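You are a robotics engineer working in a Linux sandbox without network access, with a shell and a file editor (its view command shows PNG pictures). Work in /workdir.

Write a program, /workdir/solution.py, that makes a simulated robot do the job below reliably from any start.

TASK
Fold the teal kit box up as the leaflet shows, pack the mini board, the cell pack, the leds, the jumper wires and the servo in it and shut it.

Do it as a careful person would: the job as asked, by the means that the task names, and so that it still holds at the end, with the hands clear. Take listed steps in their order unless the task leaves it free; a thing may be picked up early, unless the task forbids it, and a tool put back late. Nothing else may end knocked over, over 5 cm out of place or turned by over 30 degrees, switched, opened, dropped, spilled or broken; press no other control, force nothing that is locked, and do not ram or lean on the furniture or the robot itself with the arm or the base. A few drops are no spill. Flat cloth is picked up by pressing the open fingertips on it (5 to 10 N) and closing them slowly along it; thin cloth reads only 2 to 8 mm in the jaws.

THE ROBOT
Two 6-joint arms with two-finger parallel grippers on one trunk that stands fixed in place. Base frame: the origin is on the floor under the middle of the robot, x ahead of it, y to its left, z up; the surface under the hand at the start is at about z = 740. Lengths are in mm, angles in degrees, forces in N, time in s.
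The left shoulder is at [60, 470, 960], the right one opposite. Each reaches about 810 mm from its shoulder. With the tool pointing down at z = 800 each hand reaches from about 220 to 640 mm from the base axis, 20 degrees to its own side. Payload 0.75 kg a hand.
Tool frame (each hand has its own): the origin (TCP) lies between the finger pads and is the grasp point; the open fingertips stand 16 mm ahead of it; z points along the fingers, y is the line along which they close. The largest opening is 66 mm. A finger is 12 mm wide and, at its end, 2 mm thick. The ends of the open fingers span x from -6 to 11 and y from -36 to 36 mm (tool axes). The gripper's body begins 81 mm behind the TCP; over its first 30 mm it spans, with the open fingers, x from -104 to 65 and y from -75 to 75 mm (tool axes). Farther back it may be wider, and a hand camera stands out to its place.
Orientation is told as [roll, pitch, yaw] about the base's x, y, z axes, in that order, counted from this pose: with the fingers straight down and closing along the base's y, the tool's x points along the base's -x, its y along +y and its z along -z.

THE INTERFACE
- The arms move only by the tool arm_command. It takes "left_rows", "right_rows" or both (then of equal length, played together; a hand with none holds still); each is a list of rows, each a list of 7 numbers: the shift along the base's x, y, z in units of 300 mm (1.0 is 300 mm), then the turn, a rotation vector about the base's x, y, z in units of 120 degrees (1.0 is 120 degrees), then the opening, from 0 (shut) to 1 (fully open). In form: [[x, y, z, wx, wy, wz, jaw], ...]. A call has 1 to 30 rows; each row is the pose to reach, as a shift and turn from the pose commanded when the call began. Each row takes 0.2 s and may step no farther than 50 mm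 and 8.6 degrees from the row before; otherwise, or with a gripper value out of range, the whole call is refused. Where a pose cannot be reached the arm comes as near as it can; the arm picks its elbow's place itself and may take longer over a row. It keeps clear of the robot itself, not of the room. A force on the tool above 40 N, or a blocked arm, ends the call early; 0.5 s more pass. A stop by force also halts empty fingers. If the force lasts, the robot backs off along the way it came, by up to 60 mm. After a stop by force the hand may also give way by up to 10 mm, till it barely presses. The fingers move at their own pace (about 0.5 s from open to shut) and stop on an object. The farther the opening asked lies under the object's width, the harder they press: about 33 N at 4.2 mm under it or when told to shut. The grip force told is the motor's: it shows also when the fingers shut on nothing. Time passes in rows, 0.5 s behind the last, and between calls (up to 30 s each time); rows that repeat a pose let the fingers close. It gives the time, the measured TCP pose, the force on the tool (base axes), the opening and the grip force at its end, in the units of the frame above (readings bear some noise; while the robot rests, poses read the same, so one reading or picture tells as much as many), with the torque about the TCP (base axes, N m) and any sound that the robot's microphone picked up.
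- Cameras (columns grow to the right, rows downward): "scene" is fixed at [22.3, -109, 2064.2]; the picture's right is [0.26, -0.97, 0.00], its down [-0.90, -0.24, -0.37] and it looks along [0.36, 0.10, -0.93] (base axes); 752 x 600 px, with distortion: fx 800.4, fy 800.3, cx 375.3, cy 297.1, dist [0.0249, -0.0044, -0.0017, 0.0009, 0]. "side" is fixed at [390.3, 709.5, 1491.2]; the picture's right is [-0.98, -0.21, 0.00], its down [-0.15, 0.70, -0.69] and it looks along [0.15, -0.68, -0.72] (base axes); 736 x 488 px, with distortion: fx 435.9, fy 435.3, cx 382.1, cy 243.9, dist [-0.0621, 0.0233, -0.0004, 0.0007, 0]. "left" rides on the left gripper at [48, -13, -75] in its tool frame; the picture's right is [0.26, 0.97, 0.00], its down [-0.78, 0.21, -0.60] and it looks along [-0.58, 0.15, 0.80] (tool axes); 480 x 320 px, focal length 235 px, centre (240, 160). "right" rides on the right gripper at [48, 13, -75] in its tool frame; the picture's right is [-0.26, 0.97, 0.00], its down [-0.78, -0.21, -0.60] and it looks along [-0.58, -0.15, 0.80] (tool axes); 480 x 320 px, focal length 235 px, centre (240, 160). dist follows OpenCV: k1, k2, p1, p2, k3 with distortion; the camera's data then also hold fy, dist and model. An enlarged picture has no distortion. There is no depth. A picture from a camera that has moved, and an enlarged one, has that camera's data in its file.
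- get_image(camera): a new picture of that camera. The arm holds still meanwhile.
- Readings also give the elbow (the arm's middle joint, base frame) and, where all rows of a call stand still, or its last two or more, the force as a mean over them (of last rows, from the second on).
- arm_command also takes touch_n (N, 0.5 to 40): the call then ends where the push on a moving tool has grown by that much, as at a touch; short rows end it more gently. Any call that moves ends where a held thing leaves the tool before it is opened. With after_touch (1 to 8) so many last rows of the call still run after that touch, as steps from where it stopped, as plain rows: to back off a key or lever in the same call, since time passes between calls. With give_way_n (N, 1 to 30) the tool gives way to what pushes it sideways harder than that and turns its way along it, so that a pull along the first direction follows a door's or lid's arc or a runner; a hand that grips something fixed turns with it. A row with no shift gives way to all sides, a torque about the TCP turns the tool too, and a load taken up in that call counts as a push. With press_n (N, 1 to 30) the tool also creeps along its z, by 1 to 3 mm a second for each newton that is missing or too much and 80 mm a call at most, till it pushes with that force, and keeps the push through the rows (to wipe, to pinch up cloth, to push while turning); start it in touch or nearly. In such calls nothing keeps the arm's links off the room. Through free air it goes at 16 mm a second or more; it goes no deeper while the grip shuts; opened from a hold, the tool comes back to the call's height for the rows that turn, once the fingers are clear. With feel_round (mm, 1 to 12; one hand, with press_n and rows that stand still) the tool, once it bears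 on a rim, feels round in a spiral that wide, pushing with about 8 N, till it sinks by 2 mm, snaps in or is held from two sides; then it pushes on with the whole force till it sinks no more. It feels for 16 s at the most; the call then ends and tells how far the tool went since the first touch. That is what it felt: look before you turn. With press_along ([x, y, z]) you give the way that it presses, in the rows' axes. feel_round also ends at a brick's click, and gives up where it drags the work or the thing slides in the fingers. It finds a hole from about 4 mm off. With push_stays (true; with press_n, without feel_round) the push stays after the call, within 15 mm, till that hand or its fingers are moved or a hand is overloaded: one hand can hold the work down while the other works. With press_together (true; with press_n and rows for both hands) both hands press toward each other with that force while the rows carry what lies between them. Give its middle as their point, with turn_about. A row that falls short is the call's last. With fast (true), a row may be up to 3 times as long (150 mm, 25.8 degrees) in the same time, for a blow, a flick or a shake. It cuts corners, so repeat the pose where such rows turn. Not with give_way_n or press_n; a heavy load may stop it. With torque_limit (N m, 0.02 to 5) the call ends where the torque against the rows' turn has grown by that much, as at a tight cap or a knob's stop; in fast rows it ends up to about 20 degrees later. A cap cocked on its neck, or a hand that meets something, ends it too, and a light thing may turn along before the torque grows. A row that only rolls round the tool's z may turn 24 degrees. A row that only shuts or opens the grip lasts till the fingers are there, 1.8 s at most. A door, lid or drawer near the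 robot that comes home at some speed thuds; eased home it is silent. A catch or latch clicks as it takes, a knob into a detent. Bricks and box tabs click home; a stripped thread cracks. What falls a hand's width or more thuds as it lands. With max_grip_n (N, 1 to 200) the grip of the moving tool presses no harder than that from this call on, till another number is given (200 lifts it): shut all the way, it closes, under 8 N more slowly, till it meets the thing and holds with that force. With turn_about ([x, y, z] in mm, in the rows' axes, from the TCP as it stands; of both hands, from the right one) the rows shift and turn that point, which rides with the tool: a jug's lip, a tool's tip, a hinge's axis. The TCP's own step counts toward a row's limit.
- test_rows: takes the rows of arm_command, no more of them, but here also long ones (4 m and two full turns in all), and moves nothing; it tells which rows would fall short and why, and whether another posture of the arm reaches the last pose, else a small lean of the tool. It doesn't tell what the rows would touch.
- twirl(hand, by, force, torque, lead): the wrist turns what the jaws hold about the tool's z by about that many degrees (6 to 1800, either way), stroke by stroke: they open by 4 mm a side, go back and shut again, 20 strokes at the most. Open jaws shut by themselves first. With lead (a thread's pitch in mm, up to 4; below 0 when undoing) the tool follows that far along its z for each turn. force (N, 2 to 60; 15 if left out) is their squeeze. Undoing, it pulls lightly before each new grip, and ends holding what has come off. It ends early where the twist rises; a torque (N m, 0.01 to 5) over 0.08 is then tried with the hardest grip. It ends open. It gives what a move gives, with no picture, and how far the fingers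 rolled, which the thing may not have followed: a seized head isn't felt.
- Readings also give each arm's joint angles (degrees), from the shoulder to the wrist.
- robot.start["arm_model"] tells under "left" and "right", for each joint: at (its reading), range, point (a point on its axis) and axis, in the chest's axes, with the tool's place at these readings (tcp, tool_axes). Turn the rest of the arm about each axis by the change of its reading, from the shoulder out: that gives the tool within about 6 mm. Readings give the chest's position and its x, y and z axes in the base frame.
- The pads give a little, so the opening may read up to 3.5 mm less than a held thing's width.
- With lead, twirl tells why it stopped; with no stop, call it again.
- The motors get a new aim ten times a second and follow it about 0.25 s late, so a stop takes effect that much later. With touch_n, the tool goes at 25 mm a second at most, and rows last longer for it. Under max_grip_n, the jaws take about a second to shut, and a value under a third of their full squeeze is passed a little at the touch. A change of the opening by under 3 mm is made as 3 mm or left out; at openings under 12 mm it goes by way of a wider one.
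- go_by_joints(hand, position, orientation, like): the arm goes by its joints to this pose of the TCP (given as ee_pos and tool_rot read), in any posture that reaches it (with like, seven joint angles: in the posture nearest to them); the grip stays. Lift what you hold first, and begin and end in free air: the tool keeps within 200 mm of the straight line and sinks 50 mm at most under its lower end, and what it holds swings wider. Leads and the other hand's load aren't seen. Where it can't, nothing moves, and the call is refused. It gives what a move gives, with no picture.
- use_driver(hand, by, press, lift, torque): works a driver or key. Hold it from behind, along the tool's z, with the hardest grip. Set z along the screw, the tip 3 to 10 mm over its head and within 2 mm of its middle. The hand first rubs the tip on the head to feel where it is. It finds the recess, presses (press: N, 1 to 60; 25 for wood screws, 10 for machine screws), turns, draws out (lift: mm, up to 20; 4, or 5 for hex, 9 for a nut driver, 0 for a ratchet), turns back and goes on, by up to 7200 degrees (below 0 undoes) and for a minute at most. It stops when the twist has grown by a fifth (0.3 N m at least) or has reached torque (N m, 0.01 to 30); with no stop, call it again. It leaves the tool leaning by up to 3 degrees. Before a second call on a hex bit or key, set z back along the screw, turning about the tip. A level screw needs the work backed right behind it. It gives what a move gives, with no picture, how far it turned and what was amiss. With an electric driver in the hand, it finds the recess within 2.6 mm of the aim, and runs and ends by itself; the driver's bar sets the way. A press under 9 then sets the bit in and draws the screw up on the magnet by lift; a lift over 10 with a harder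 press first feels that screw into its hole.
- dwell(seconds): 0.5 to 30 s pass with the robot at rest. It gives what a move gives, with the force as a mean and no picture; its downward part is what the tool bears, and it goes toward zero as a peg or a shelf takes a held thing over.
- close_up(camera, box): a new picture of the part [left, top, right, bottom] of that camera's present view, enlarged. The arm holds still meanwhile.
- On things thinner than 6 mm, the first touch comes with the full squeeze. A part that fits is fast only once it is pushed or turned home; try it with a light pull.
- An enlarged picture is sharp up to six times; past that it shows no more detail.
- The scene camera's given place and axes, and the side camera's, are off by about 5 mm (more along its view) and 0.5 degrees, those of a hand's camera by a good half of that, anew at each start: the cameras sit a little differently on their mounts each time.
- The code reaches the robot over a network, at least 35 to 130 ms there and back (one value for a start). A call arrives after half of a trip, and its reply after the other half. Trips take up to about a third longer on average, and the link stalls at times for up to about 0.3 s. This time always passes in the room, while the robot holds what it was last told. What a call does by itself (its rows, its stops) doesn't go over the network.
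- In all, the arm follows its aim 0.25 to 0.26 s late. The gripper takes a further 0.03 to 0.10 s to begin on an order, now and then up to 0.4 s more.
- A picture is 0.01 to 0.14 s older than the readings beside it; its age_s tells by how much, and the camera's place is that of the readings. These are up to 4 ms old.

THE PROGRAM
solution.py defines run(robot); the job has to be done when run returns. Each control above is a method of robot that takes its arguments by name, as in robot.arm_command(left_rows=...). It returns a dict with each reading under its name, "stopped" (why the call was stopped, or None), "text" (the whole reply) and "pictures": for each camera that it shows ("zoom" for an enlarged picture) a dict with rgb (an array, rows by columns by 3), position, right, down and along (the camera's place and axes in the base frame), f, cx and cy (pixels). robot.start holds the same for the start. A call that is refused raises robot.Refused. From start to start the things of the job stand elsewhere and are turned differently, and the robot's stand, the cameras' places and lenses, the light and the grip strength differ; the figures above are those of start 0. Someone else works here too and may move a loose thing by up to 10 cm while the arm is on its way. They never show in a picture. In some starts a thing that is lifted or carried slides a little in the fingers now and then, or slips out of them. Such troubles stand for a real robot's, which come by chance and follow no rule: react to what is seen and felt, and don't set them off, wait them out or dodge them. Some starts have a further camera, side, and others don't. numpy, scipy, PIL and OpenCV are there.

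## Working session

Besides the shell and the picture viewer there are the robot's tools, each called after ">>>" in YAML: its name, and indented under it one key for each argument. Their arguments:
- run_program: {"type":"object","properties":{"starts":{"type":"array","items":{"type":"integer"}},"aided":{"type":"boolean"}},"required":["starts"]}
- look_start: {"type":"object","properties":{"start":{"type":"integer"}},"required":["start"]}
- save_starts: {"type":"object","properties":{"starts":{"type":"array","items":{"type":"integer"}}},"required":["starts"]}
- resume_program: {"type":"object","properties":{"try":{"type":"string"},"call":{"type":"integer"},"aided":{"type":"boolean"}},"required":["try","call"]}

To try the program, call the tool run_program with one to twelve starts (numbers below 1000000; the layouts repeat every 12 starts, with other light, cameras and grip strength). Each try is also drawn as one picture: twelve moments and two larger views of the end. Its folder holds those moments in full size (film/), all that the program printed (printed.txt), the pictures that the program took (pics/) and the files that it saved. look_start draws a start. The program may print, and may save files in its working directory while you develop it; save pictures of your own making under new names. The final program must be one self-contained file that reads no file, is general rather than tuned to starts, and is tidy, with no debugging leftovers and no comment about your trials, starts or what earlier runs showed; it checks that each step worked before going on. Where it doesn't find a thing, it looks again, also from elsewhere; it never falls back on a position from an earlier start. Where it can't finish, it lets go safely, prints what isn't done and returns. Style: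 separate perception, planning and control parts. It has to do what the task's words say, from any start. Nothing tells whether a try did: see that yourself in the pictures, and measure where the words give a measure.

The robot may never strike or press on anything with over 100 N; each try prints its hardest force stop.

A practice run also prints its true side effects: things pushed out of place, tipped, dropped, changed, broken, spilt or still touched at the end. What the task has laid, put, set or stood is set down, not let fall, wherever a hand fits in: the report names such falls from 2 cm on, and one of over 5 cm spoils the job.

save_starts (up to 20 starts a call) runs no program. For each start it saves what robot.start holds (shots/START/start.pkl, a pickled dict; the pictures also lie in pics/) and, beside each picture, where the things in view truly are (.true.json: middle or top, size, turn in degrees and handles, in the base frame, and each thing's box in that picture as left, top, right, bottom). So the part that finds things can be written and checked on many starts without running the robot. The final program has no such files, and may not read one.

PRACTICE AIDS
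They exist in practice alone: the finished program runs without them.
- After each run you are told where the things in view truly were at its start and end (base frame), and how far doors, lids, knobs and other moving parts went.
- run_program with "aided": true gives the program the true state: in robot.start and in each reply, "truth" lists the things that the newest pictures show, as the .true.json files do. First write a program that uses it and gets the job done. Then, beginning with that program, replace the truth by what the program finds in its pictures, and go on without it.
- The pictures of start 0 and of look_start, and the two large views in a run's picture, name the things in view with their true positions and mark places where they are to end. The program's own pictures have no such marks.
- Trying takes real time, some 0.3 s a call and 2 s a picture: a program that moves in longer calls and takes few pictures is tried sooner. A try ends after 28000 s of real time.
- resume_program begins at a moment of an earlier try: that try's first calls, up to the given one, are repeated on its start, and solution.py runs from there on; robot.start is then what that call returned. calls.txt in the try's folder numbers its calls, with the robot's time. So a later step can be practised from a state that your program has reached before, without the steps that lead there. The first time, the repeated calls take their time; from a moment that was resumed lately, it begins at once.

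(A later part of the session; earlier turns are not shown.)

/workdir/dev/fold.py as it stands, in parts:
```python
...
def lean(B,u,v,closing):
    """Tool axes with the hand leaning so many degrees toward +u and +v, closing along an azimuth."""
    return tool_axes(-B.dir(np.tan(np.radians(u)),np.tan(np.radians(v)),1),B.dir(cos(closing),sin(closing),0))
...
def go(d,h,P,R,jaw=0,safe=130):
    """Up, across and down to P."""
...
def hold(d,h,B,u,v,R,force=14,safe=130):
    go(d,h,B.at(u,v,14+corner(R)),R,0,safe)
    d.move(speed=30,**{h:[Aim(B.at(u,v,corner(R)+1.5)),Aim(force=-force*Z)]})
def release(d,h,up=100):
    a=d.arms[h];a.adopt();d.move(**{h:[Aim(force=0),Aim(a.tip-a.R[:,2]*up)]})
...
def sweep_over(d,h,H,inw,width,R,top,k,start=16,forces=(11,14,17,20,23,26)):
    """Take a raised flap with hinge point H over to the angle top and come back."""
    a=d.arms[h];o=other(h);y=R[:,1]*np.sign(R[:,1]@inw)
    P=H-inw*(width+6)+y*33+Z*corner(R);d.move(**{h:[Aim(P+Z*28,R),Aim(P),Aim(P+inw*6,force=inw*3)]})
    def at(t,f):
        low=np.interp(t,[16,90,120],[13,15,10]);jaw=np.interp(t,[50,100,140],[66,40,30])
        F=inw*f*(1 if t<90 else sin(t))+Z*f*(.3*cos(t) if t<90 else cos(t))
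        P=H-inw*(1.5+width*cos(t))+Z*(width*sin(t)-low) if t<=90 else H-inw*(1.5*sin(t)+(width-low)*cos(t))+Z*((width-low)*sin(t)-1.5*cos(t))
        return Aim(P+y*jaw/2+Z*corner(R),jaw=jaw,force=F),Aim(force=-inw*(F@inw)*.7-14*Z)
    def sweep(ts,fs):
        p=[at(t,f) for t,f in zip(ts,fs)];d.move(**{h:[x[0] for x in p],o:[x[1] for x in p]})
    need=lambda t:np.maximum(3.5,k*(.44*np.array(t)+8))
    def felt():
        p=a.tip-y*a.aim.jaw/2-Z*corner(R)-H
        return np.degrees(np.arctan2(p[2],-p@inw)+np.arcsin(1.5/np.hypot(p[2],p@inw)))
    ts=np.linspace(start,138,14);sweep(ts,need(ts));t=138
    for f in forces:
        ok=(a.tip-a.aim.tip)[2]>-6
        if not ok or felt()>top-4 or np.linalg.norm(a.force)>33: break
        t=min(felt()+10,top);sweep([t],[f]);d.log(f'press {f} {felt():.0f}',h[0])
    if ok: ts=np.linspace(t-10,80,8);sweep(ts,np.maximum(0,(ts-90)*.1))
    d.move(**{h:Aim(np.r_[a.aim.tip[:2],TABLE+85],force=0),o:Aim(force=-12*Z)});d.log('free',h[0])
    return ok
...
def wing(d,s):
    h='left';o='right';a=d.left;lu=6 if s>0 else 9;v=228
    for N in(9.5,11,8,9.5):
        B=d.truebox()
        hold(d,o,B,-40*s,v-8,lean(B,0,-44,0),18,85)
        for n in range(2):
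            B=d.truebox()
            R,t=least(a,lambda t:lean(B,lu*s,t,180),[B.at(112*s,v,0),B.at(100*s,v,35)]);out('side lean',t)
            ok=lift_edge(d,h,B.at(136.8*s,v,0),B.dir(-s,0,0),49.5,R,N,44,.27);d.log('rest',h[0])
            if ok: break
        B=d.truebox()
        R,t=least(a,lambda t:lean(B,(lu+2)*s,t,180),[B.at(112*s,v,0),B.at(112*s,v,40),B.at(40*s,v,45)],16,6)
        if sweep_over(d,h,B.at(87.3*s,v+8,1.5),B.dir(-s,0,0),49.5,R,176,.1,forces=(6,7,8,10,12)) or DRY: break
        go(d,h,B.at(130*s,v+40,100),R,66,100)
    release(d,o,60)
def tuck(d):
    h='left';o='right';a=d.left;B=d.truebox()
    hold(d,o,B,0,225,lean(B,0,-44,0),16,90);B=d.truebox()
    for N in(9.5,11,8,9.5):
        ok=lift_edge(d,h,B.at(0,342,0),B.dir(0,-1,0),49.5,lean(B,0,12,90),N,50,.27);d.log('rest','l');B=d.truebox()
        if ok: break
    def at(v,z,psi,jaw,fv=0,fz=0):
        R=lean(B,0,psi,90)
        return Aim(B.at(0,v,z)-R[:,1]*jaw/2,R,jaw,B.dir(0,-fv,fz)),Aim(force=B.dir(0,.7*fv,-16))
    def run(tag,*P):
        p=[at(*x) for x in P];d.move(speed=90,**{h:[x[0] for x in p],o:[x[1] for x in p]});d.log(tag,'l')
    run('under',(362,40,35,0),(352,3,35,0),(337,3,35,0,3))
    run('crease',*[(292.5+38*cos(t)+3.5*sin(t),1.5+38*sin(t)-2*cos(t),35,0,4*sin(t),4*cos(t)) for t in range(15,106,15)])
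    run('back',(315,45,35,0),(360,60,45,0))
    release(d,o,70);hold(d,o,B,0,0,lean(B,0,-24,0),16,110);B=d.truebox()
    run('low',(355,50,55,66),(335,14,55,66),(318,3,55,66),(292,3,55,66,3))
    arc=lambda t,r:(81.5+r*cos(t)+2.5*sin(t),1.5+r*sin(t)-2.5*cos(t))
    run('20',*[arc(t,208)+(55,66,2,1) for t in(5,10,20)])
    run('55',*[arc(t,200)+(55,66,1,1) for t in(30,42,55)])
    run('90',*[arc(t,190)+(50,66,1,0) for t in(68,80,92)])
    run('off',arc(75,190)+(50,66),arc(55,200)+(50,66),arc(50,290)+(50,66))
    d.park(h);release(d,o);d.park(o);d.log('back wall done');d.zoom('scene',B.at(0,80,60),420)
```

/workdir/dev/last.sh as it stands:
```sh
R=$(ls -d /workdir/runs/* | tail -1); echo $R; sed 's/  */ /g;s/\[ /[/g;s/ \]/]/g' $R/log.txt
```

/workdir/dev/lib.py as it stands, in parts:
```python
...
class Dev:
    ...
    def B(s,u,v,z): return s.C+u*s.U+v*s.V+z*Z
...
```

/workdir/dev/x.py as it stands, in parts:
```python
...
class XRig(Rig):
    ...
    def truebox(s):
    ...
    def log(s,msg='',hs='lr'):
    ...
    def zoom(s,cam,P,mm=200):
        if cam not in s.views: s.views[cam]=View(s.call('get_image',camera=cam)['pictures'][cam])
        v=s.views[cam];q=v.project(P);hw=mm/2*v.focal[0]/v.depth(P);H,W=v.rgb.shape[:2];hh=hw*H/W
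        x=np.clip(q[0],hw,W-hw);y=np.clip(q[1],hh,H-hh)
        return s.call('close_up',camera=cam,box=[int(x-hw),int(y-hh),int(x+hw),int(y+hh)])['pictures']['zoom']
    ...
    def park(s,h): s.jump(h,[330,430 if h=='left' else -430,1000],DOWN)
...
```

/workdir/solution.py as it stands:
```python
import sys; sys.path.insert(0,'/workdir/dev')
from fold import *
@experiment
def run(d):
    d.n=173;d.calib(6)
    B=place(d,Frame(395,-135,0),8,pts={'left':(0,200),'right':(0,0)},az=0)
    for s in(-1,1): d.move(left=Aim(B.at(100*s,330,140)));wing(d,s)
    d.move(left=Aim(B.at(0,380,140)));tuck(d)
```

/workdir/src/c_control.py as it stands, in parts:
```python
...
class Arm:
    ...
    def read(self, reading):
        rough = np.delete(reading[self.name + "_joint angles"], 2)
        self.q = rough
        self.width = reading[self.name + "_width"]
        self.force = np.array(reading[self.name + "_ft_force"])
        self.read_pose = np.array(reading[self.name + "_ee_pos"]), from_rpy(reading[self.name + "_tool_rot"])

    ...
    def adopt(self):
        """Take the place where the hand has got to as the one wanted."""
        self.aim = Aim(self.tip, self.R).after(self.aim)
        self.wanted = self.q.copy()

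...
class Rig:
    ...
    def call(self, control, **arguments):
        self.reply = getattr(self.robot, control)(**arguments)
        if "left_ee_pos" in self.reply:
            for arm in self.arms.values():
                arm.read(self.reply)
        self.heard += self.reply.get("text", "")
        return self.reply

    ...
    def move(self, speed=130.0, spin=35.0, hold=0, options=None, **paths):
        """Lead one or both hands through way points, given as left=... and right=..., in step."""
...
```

>>> resume_program:
  try: "runs/039_start6"
  call: 173
  aided: true

```text
start 6: the program ran to its end; ended at 560 s after 145 calls; force stops 0; side effects: none; picture: runs/040_start6/film.png
truly, at the start (base frame, mm): teal kit box middle [460.0, 51.0, 741.0], turned -7.0 degrees; mini board middle [296.0, -380.0, 748.0], turned -113.0 degrees; teal kit box inside top [460.0, 53.0, 743.0], turned -7.0 degrees; cell pack middle [621.0, -249.0, 748.0], turned -58.0 degrees; leds middle [452.0, -369.0, 748.0], turned 60.0 degrees; jumper wires middle [614.0, -359.0, 748.0], turned -109.0 degrees; servo middle [320.0, -274.0, 749.0], turned 125.0 degrees; teal kit box left side middle [340.0, 65.0, 741.0], turned to 0.0 degrees (shut 90.0, open 0.0); teal kit box left front ear middle [328.0, -42.0, 741.0], turned to -0.0 degrees (shut 90.0, open 0.0); teal kit box left back ear middle [353.0, 172.0, 741.0], turned to 0.0 degrees (shut 90.0, open 0.0); teal kit box front wall middle [447.0, -59.0, 741.0], turned to -0.0 degrees (shut 90.0, open 0.0); teal kit box wall top middle [443.0, -91.0, 741.0], turned to -0.0 degrees (shut 90.0, open 0.0); teal kit box inner wall middle [440.0, -123.0, 741.0], turned to -0.0 degrees (shut 90.0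, open 0.0); teal kit box back wall middle [473.0, 161.0, 741.0], turned to -0.0 degrees (shut 90.0, open 0.0); teal kit box left lid wing middle [377.0, 282.0, 741.0], turned to 0.0 degrees (shut 90.0, open 0.0); teal kit box right side middle [580.0, 37.0, 741.0], turned to -0.0 degrees (shut 90.0, open 0.0)
truly, at the end (base frame, mm): teal kit box middle [397.0, -141.0, 741.0], turned 1.0 degrees; mini board middle [296.0, -380.0, 748.0], turned -113.0 degrees; teal kit box inside top [397.0, -139.0, 743.0], turned 1.0 degrees; cell pack middle [621.0, -249.0, 748.0], turned -58.0 degrees; leds middle [452.0, -369.0, 748.0], turned 60.0 degrees; jumper wires middle [614.0, -359.0, 748.0], turned -109.0 degrees; servo middle [320.0, -274.0, 749.0], turned 125.0 degrees; purple keycap middle [345.0, 442.0, 746.0], turned -92.0 degrees; orange keycap middle [345.0, 392.0, 746.0], turned -87.0 degrees; green keycap middle [345.0, 492.0, 746.0], turned -88.0 degrees; blue keycap middle [397.0, 442.0, 746.0], turned -94.0 degrees; red keycap middle [397.0, 392.0, 746.0], turned -90.0 degrees; white keycap middle [397.0, 492.0, 746.0], turned -96.0 degrees; yellow keycap middle [449.0, 442.0, 746.0], turned -83.0 degrees; pink keycap middle [449.0, 492.0, 746.0], turned -89.0 degrees; teal kit box wall top middle [398.0, -219.0, 800.0], turned to 81.0 degrees (shut 90.0, open 0.0)
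truly, parts that move: teal kit box left side turns from 90 (shut) to 0 (open) degrees: 0 at the start, 0 to 88.8 on the way, 88.7 at the end; teal kit box left front ear turns from 90 (shut) to 0 (open) degrees: -0 at the start, -0 to -0 on the way, -0 at the end; teal kit box left back ear turns from 90 (shut) to 0 (open) degrees: 0 at the start, 0 to 90.1 on the way, 71.1 at the end; teal kit box front wall turns from 90 (shut) to 0 (open) degrees: -0 at the start, -0 to 90.2 on the way, 89.6 at the end; teal kit box wall top turns from 90 (shut) to 0 (open) degrees: -0 at the start, -0 to 81 on the way, 81 at the end; teal kit box inner wall turns from 90 (shut) to 0 (open) degrees: -0 at the start, -0 to 109.4 on the way, 98.2 at the end; teal kit box back wall turns from 90 (shut) to 0 (open) degrees: -0 at the start, -0.1 to 10.9 on the way, -0 at the end; teal kit box left lid wing turns from 90 (shut) to 0 (open) degrees: 0 at the start, 0 to 172 on the way, 90.1 at the end
```

```bash
cd /workdir && sh dev/last.sh
```

```text
/workdir/runs/040_start6
dragged 2 [398.4 -119.8 740.] 0.15550283275770077
dragged 2 [396.2 -134.2 740.] -0.6601439435810982
side lean 0
203 lift -0.6 [-135.4 229.5 -0.3] e-1 |L -89.8,229.4,38.9 e -1,-0,-1 F -11,1,1 | LBE=90 LW=43 LS=89 RBE=73 RS=89 
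204 rest |L -109.6,229.6,30.4 e -0,2,-2 F 1,-2,2 | LW=17 
207 press 6 153 |L -38.6,236.3,24.5 e 0,-1,-2 F -4,1,4 | LW=150 
208 press 7 171 |L -35.4,238.3,13.6 e -0,2,-5 F -4,1,4 | LW=167 
209 press 8 176 |L -34.2,238.1,10.3 e -1,1,0 F -9,9,20 | LW=172 
211 free |L -70.9,237.2,82.8 e 2,-0,-2 F 1,1,-3 | LW=90 
side lean 4
221 lift -0.2 [138.8 229.3 -0.] e-1 |L 93.4,231.2,36.3 e 1,2,-2 F 18,-6,3 | LBE=76 RW=43 
222 rest |L 106.1,228.0,28.9 e -3,-0,-1 F -9,7,2 | RW=18 
225 free |L 39.4,235.4,80.5 e -4,-1,-5 F -1,-1,-4 | RW=80 
side lean 4
235 lift -0.6 [129. 222.1 -0.4] e28 |L 54.0,210.4,18.5 e -28,-12,-19 F 13,-9,-4 | LBE=68 RW=105 
236 rest |L 109.5,231.5,20.9 e 0,3,-3 F -6,4,2 | RW=80 
side lean 4
242 lift -0.0 [126.8 220.5 0.5] e28 |L 52.6,208.8,20.3 e -28,-12,-19 F 13,-8,-3 | RW=108 
243 rest |L 108.7,230.5,21.3 e -0,2,-3 F -10,7,1 | RW=80 
246 free |L 39.1,234.9,79.8 e -5,-2,-5 F -1,-0,-4 | RW=83 
side lean 4
256 lift -0.1 [130.2 224.7 -0.1] e26 |L 57.2,212.7,23.0 e -26,-12,-15 F 11,-9,-3 | LBE=70 RW=91 
257 rest |L 107.1,231.5,20.5 e -2,3,-4 F -10,6,2 | RW=83 
side lean 4
263 lift -0.7 [134.8 228.8 -0.1] e28 |L 60.2,215.7,23.4 e -28,-13,-15 F 9,-9,-3 | 
264 rest |L 107.0,229.1,20.9 e -2,1,-3 F -9,7,1 | 
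267 free |L 38.3,233.7,80.8 e -6,-3,-4 F -1,0,-3 | RW=86 
side lean 4
277 lift -0.7 [130.7 222.4 -0.1] e29 |L 54.8,209.8,19.5 e -29,-13,-19 F 7,-5,-4 | LBE=69 RW=100 
278 rest |L 107.3,230.9,20.9 e -2,3,-3 F -7,6,2 | RW=85 
side lean 4
284 lift -0.9 [132.8 225.9 -0.2] e31 |L 55.0,212.4,19.8 e -31,-14,-18 F 11,-8,-4 | RW=96 
285 rest |L 106.5,229.8,21.8 e -2,2,-2 F -11,7,1 | RW=85 
288 free |L 39.7,233.8,80.4 e -4,-3,-5 F 0,0,-3 | RW=89 
300 lift -0.3 [-1.7 342.1 -0.1] e3 |L -2.2,289.7,47.4 e -0,-3,2 F -1,10,4 | LBE=71 LF=54 
301 rest |L -2.4,313.6,37.4 e -2,-1,-2 F 5,-5,-3 | LF=24 
302 under |L -0.8,335.7,1.7 e -1,-1,-1 F -6,7,4 | 
303 crease |L -1.3,286.3,37.7 e -1,0,-1 F -4,5,4 | LF=102 
304 back |L 1.0,361.7,59.5 e 1,2,-0 F 4,-1,-4 | LF=50 
309 low |L -0.6,273.6,29.5 e -1,1,-1 F -4,3,3 | FW=90 IW=98 WT=81 
310 20 |L 0.5,260.3,96.4 e 1,1,-1 F -2,4,-4 | LID=12 
311 55 |L 2.1,179.3,192.3 e 2,-0,1 F -0,2,-3 | BW=11 
312 90 |L -4.0,55.6,216.4 e -4,-1,-0 F -6,6,-0 | BW=0 LID=27 
313 off |L -0.5,248.4,245.6 e -1,-0,-2 F 5,-4,-2 | 
316 back wall done |L -56.3,569.4,255.1 e -0,0,-0 F 5,-2,1 |R -70.9,-286.0,254.9 e 0,0,0 F 5,1,1 | 
```

```bash
cd /workdir
python3 - <<'E'
s=open('dev/fold.py').read()
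s=s.replace("hold(d,o,B,-40*s,v-8,lean(B,0,-44,0),18,85)","hold(d,o,B,-40*s,v-8,lean(B,0,-35,90 if s<0 else 270),18,85)")
s=s.replace("hold(d,o,B,0,225,lean(B,0,-44,0),16,90)","hold(d,o,B,0,225,lean(B,0,-35,270),16,90)")
s=s.replace("""        ok=(a.tip-a.aim.tip)[2]>-6
        if not ok or felt()""","""        ok=True
        if felt()""")
a=s.index("    run('low',(355");b=s.index("    d.park(h);release(d,o);d.park(o);d.log('back wall done')")
s=s[:a]+'''    arc=lambda t,r:(81.5+r*cos(t)+2.5*sin(t),1.5+r*sin(t)-2.5*cos(t))
    run('low',(355,50,55,66),(335,9,55,66),(304,9,55,66))
    run('30',*[arc(t,219)+(55,66,0,1) for t in(6,12,20,32)])
    run('under',arc(18,225)+(55,66),(310,5,55,66),(275,5,55,66))
    run('55',*[arc(t,192)+(55,66,1,1) for t in(10,20,30,42,55)])
    run('90',*[arc(t,192)+(115-t,66,1,0) for t in(68,80,98)])
    run('off',arc(75,192)+(40,66),arc(55,195)+(55,66),arc(35,200)+(55,66),arc(30,290)+(55,66))
'''+s[b:]+'''
def shut(d):
    h='left';o='right';B=d.truebox();RR=lean(B,0,-40,90)
    hold(d,o,B.__class__(*B.origin[:2],B.yaw),0,-78,RR,14,130) if 0 else None
    go(d,o,B.at(0,-78,75),RR,0,130);d.move(speed=30,right=[Aim(B.at(0,-78,62)),Aim(force=-14*Z)])
    def at(v,z,psi,jaw,fv=0,fz=0):
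        R=lean(B,0,psi,90)
        return Aim(B.at(0,v,z)-R[:,1]*jaw/2,R,jaw,B.dir(0,-fv,fz))
    def run(tag,*P): d.move(speed=90,left=[at(*x) for x in P]);d.log(tag)
    arc=lambda t,r:(81.5+r*cos(t)+2.5*sin(t),1.5+r*sin(t)-2.5*cos(t))
    lid=lambda t,r:(81.5-r*sin(t)+3.5*cos(t),59.6+r*cos(t)+3.5*sin(t))
    P=at(*arc(30,290),55,66);go(d,h,P.tip,P.R,66,200)
    run('under',arc(33,192)+(55,66),arc(45,192)+(55,66))
    run('90',*[arc(t,192)+(min(55,115-t),66,1,0) for t in(55,68,80,90)])
    run('15',lid(8,125)+(25,20,1),lid(18,115)+(30,0,1))
    run('35',lid(35,105)+(35,0,2,-1))
    run('48',lid(48,100)+(38,0,2,-2))
    d.right.adopt();d.move(right=[Aim(force=0),Aim(B.at(0,-100,90)),Aim(B.at(0,-135,135))])
    run('62',lid(62,100)+(40,0,1,-2))
    c=np.array([-53.5,131])
    for t in(105,130,150,168):
        p=c+38*np.array([-sin(t),cos(t)])+2*np.array([-cos(t),-sin(t)])*-1*-1
        d.move(speed=60,right=Aim(B.at(0,*p),force=B.dir(0,np.interp(t,[105,168],[0,4]),0)));d.log(f'tuck {t}')
    for L,z in((68,80),(74,69),(80,69)):
        d.move(speed=40,left=at(*lid(L,100),42,0,1,-4),right=Aim(B.at(0,-64,z)));d.log(f'L {L}')
    d.move(right=[Aim(B.at(0,-100,85),force=0),Aim(B.at(0,-140,120))]);d.log('right off')
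    run('90',lid(91,100)+(42,0,2,-8))
    run('up',lid(75,100)+(42,0),lid(40,120)+(42,0))
    d.park(h);d.park(o);d.call('dwell',seconds=10);d.zoom('scene',B.at(0,0,60),300)
    d.move(left=Aim(B.at(0,100,170),lean(B,0,30,90)));d.log('end');d.park(h)
'''
open('dev/fold.py','w').write(s)
E
echo "    shut(d)" >> solution.py; python3 dev/dry.py 6; grep "=\|ERR\|lean" /tmp/dry/log.txt
```

```text
dry ok
side lean 0
lift -1.0 [-136.8  228.    -1. ] e-0 lplat=26 hands=33 rreach=4 rlim=3 [-18.  185.8  89.8]
rest rlim=6 hands=35 [-18.  185.8  89.8]
press 6 148 lplat=23 hands=22 rlim=6 [ 20.  228.2 118.2]
press 7 158 rlim=6 hands=19 [ 20.  228.2 118.2]
press 8 168 rlim=6 hands=17 [ 20.  228.2 118.2]
press 10 176 rlim=6 hands=18 [ 20.  228.2 118.2]
free rlim=6 hands=18 [ 20.  228.2 118.2]
side lean 4
lift -1.0 [136.8 228.   -1. ] e-0 rlim=6 hands=31 lreach=15 llim=6 [ 18.  191.   82.4]
rest hands=33 [ 18.  191.   82.4]
press 6 148 hands=19 [-20.  228.2 118.2]
press 7 158 hands=17 [-20.  228.2 118.2]
press 8 168 hands=17 [-20.  228.2 118.2]
press 10 176 hands=19 [-30.  228.2 118.2]
free hands=17 [-20.  228.2 118.2]
lift -1.0 [  0. 342.  -1.] e-0 hands=15 [ 10.  233.2 118.2]
rest hands=18 [ 10.  233.2 118.2]
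ERR Trouble('the left hand cannot reach [395. -93. 943.]') rows:82 < move:131 < run:197 < tuck:207 < run:8 < run:107
```

```bash
cd /workdir && python3 - <<'E'
s=open('dev/fold.py').read()
s=s.replace("lu=6 if s>0 else 9;v=228","lu=6 if s>0 else 9;v=218").replace("hold(d,o,B,-40*s,v-8,","hold(d,o,B,-45*s,v-12,").replace("B.at(87.3*s,v+8,1.5)","B.at(87.3*s,v+27,1.5)").replace("hold(d,o,B,0,225,","hold(d,o,B,0,215,")
s=s.replace("arc(t,192)+(115-t,66,1,0) for t in(68,80,98)","arc(t,197)+(48,66,1,0) for t in(68,80,98)").replace("arc(75,192)+(40,66)","arc(75,197)+(50,66)").replace("arc(t,192)+(min(55,115-t),66,1,0)","arc(t,197)+(50,66,1,0)")
s=s.replace("lid(8,125)+(25,20,1),lid(18,115)+(30,0,1)","lid(8,125)+(45,20,1),lid(18,110)+(45,0,1)").replace("lid(35,105)+(35,","lid(35,95)+(45,").replace("lid(48,100)+(38,","lid(48,85)+(45,").replace("lid(62,100)+(40,","lid(62,85)+(45,").replace("lid(L,100),42","lid(L,85),45").replace("lid(91,100)+(42,","lid(91,85)+(45,").replace("lid(75,100)+(42,0),lid(40,120)+(42,0)","lid(75,85)+(45,0),lid(30,90)+(45,0)").replace("lean(B,0,30,90)));d.log('end')","lean(B,0,40,90)));d.log('end')")
open('dev/fold.py','w').write(s)
E
python3 dev/dry.py 6; grep "=\|ERR\|lean" /tmp/dry/log.txt | grep -v press
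```

```text
dry ok
side lean 0
lift -1.0 [-136.8  218.    -1. ] e-0 lplat=26 rreach=4 rlim=3 
rest rlim=8 
free rlim=8 
side lean 6
lift -1.0 [136.8 218.   -1. ] e-0 rlim=8 lreach=14 llim=5 
lift -1.0 [  0. 342.  -1.] e-0 hands=25 [ 10.  223.2 118.2]
rest hands=27 [ 10.  223.2 118.2]
```

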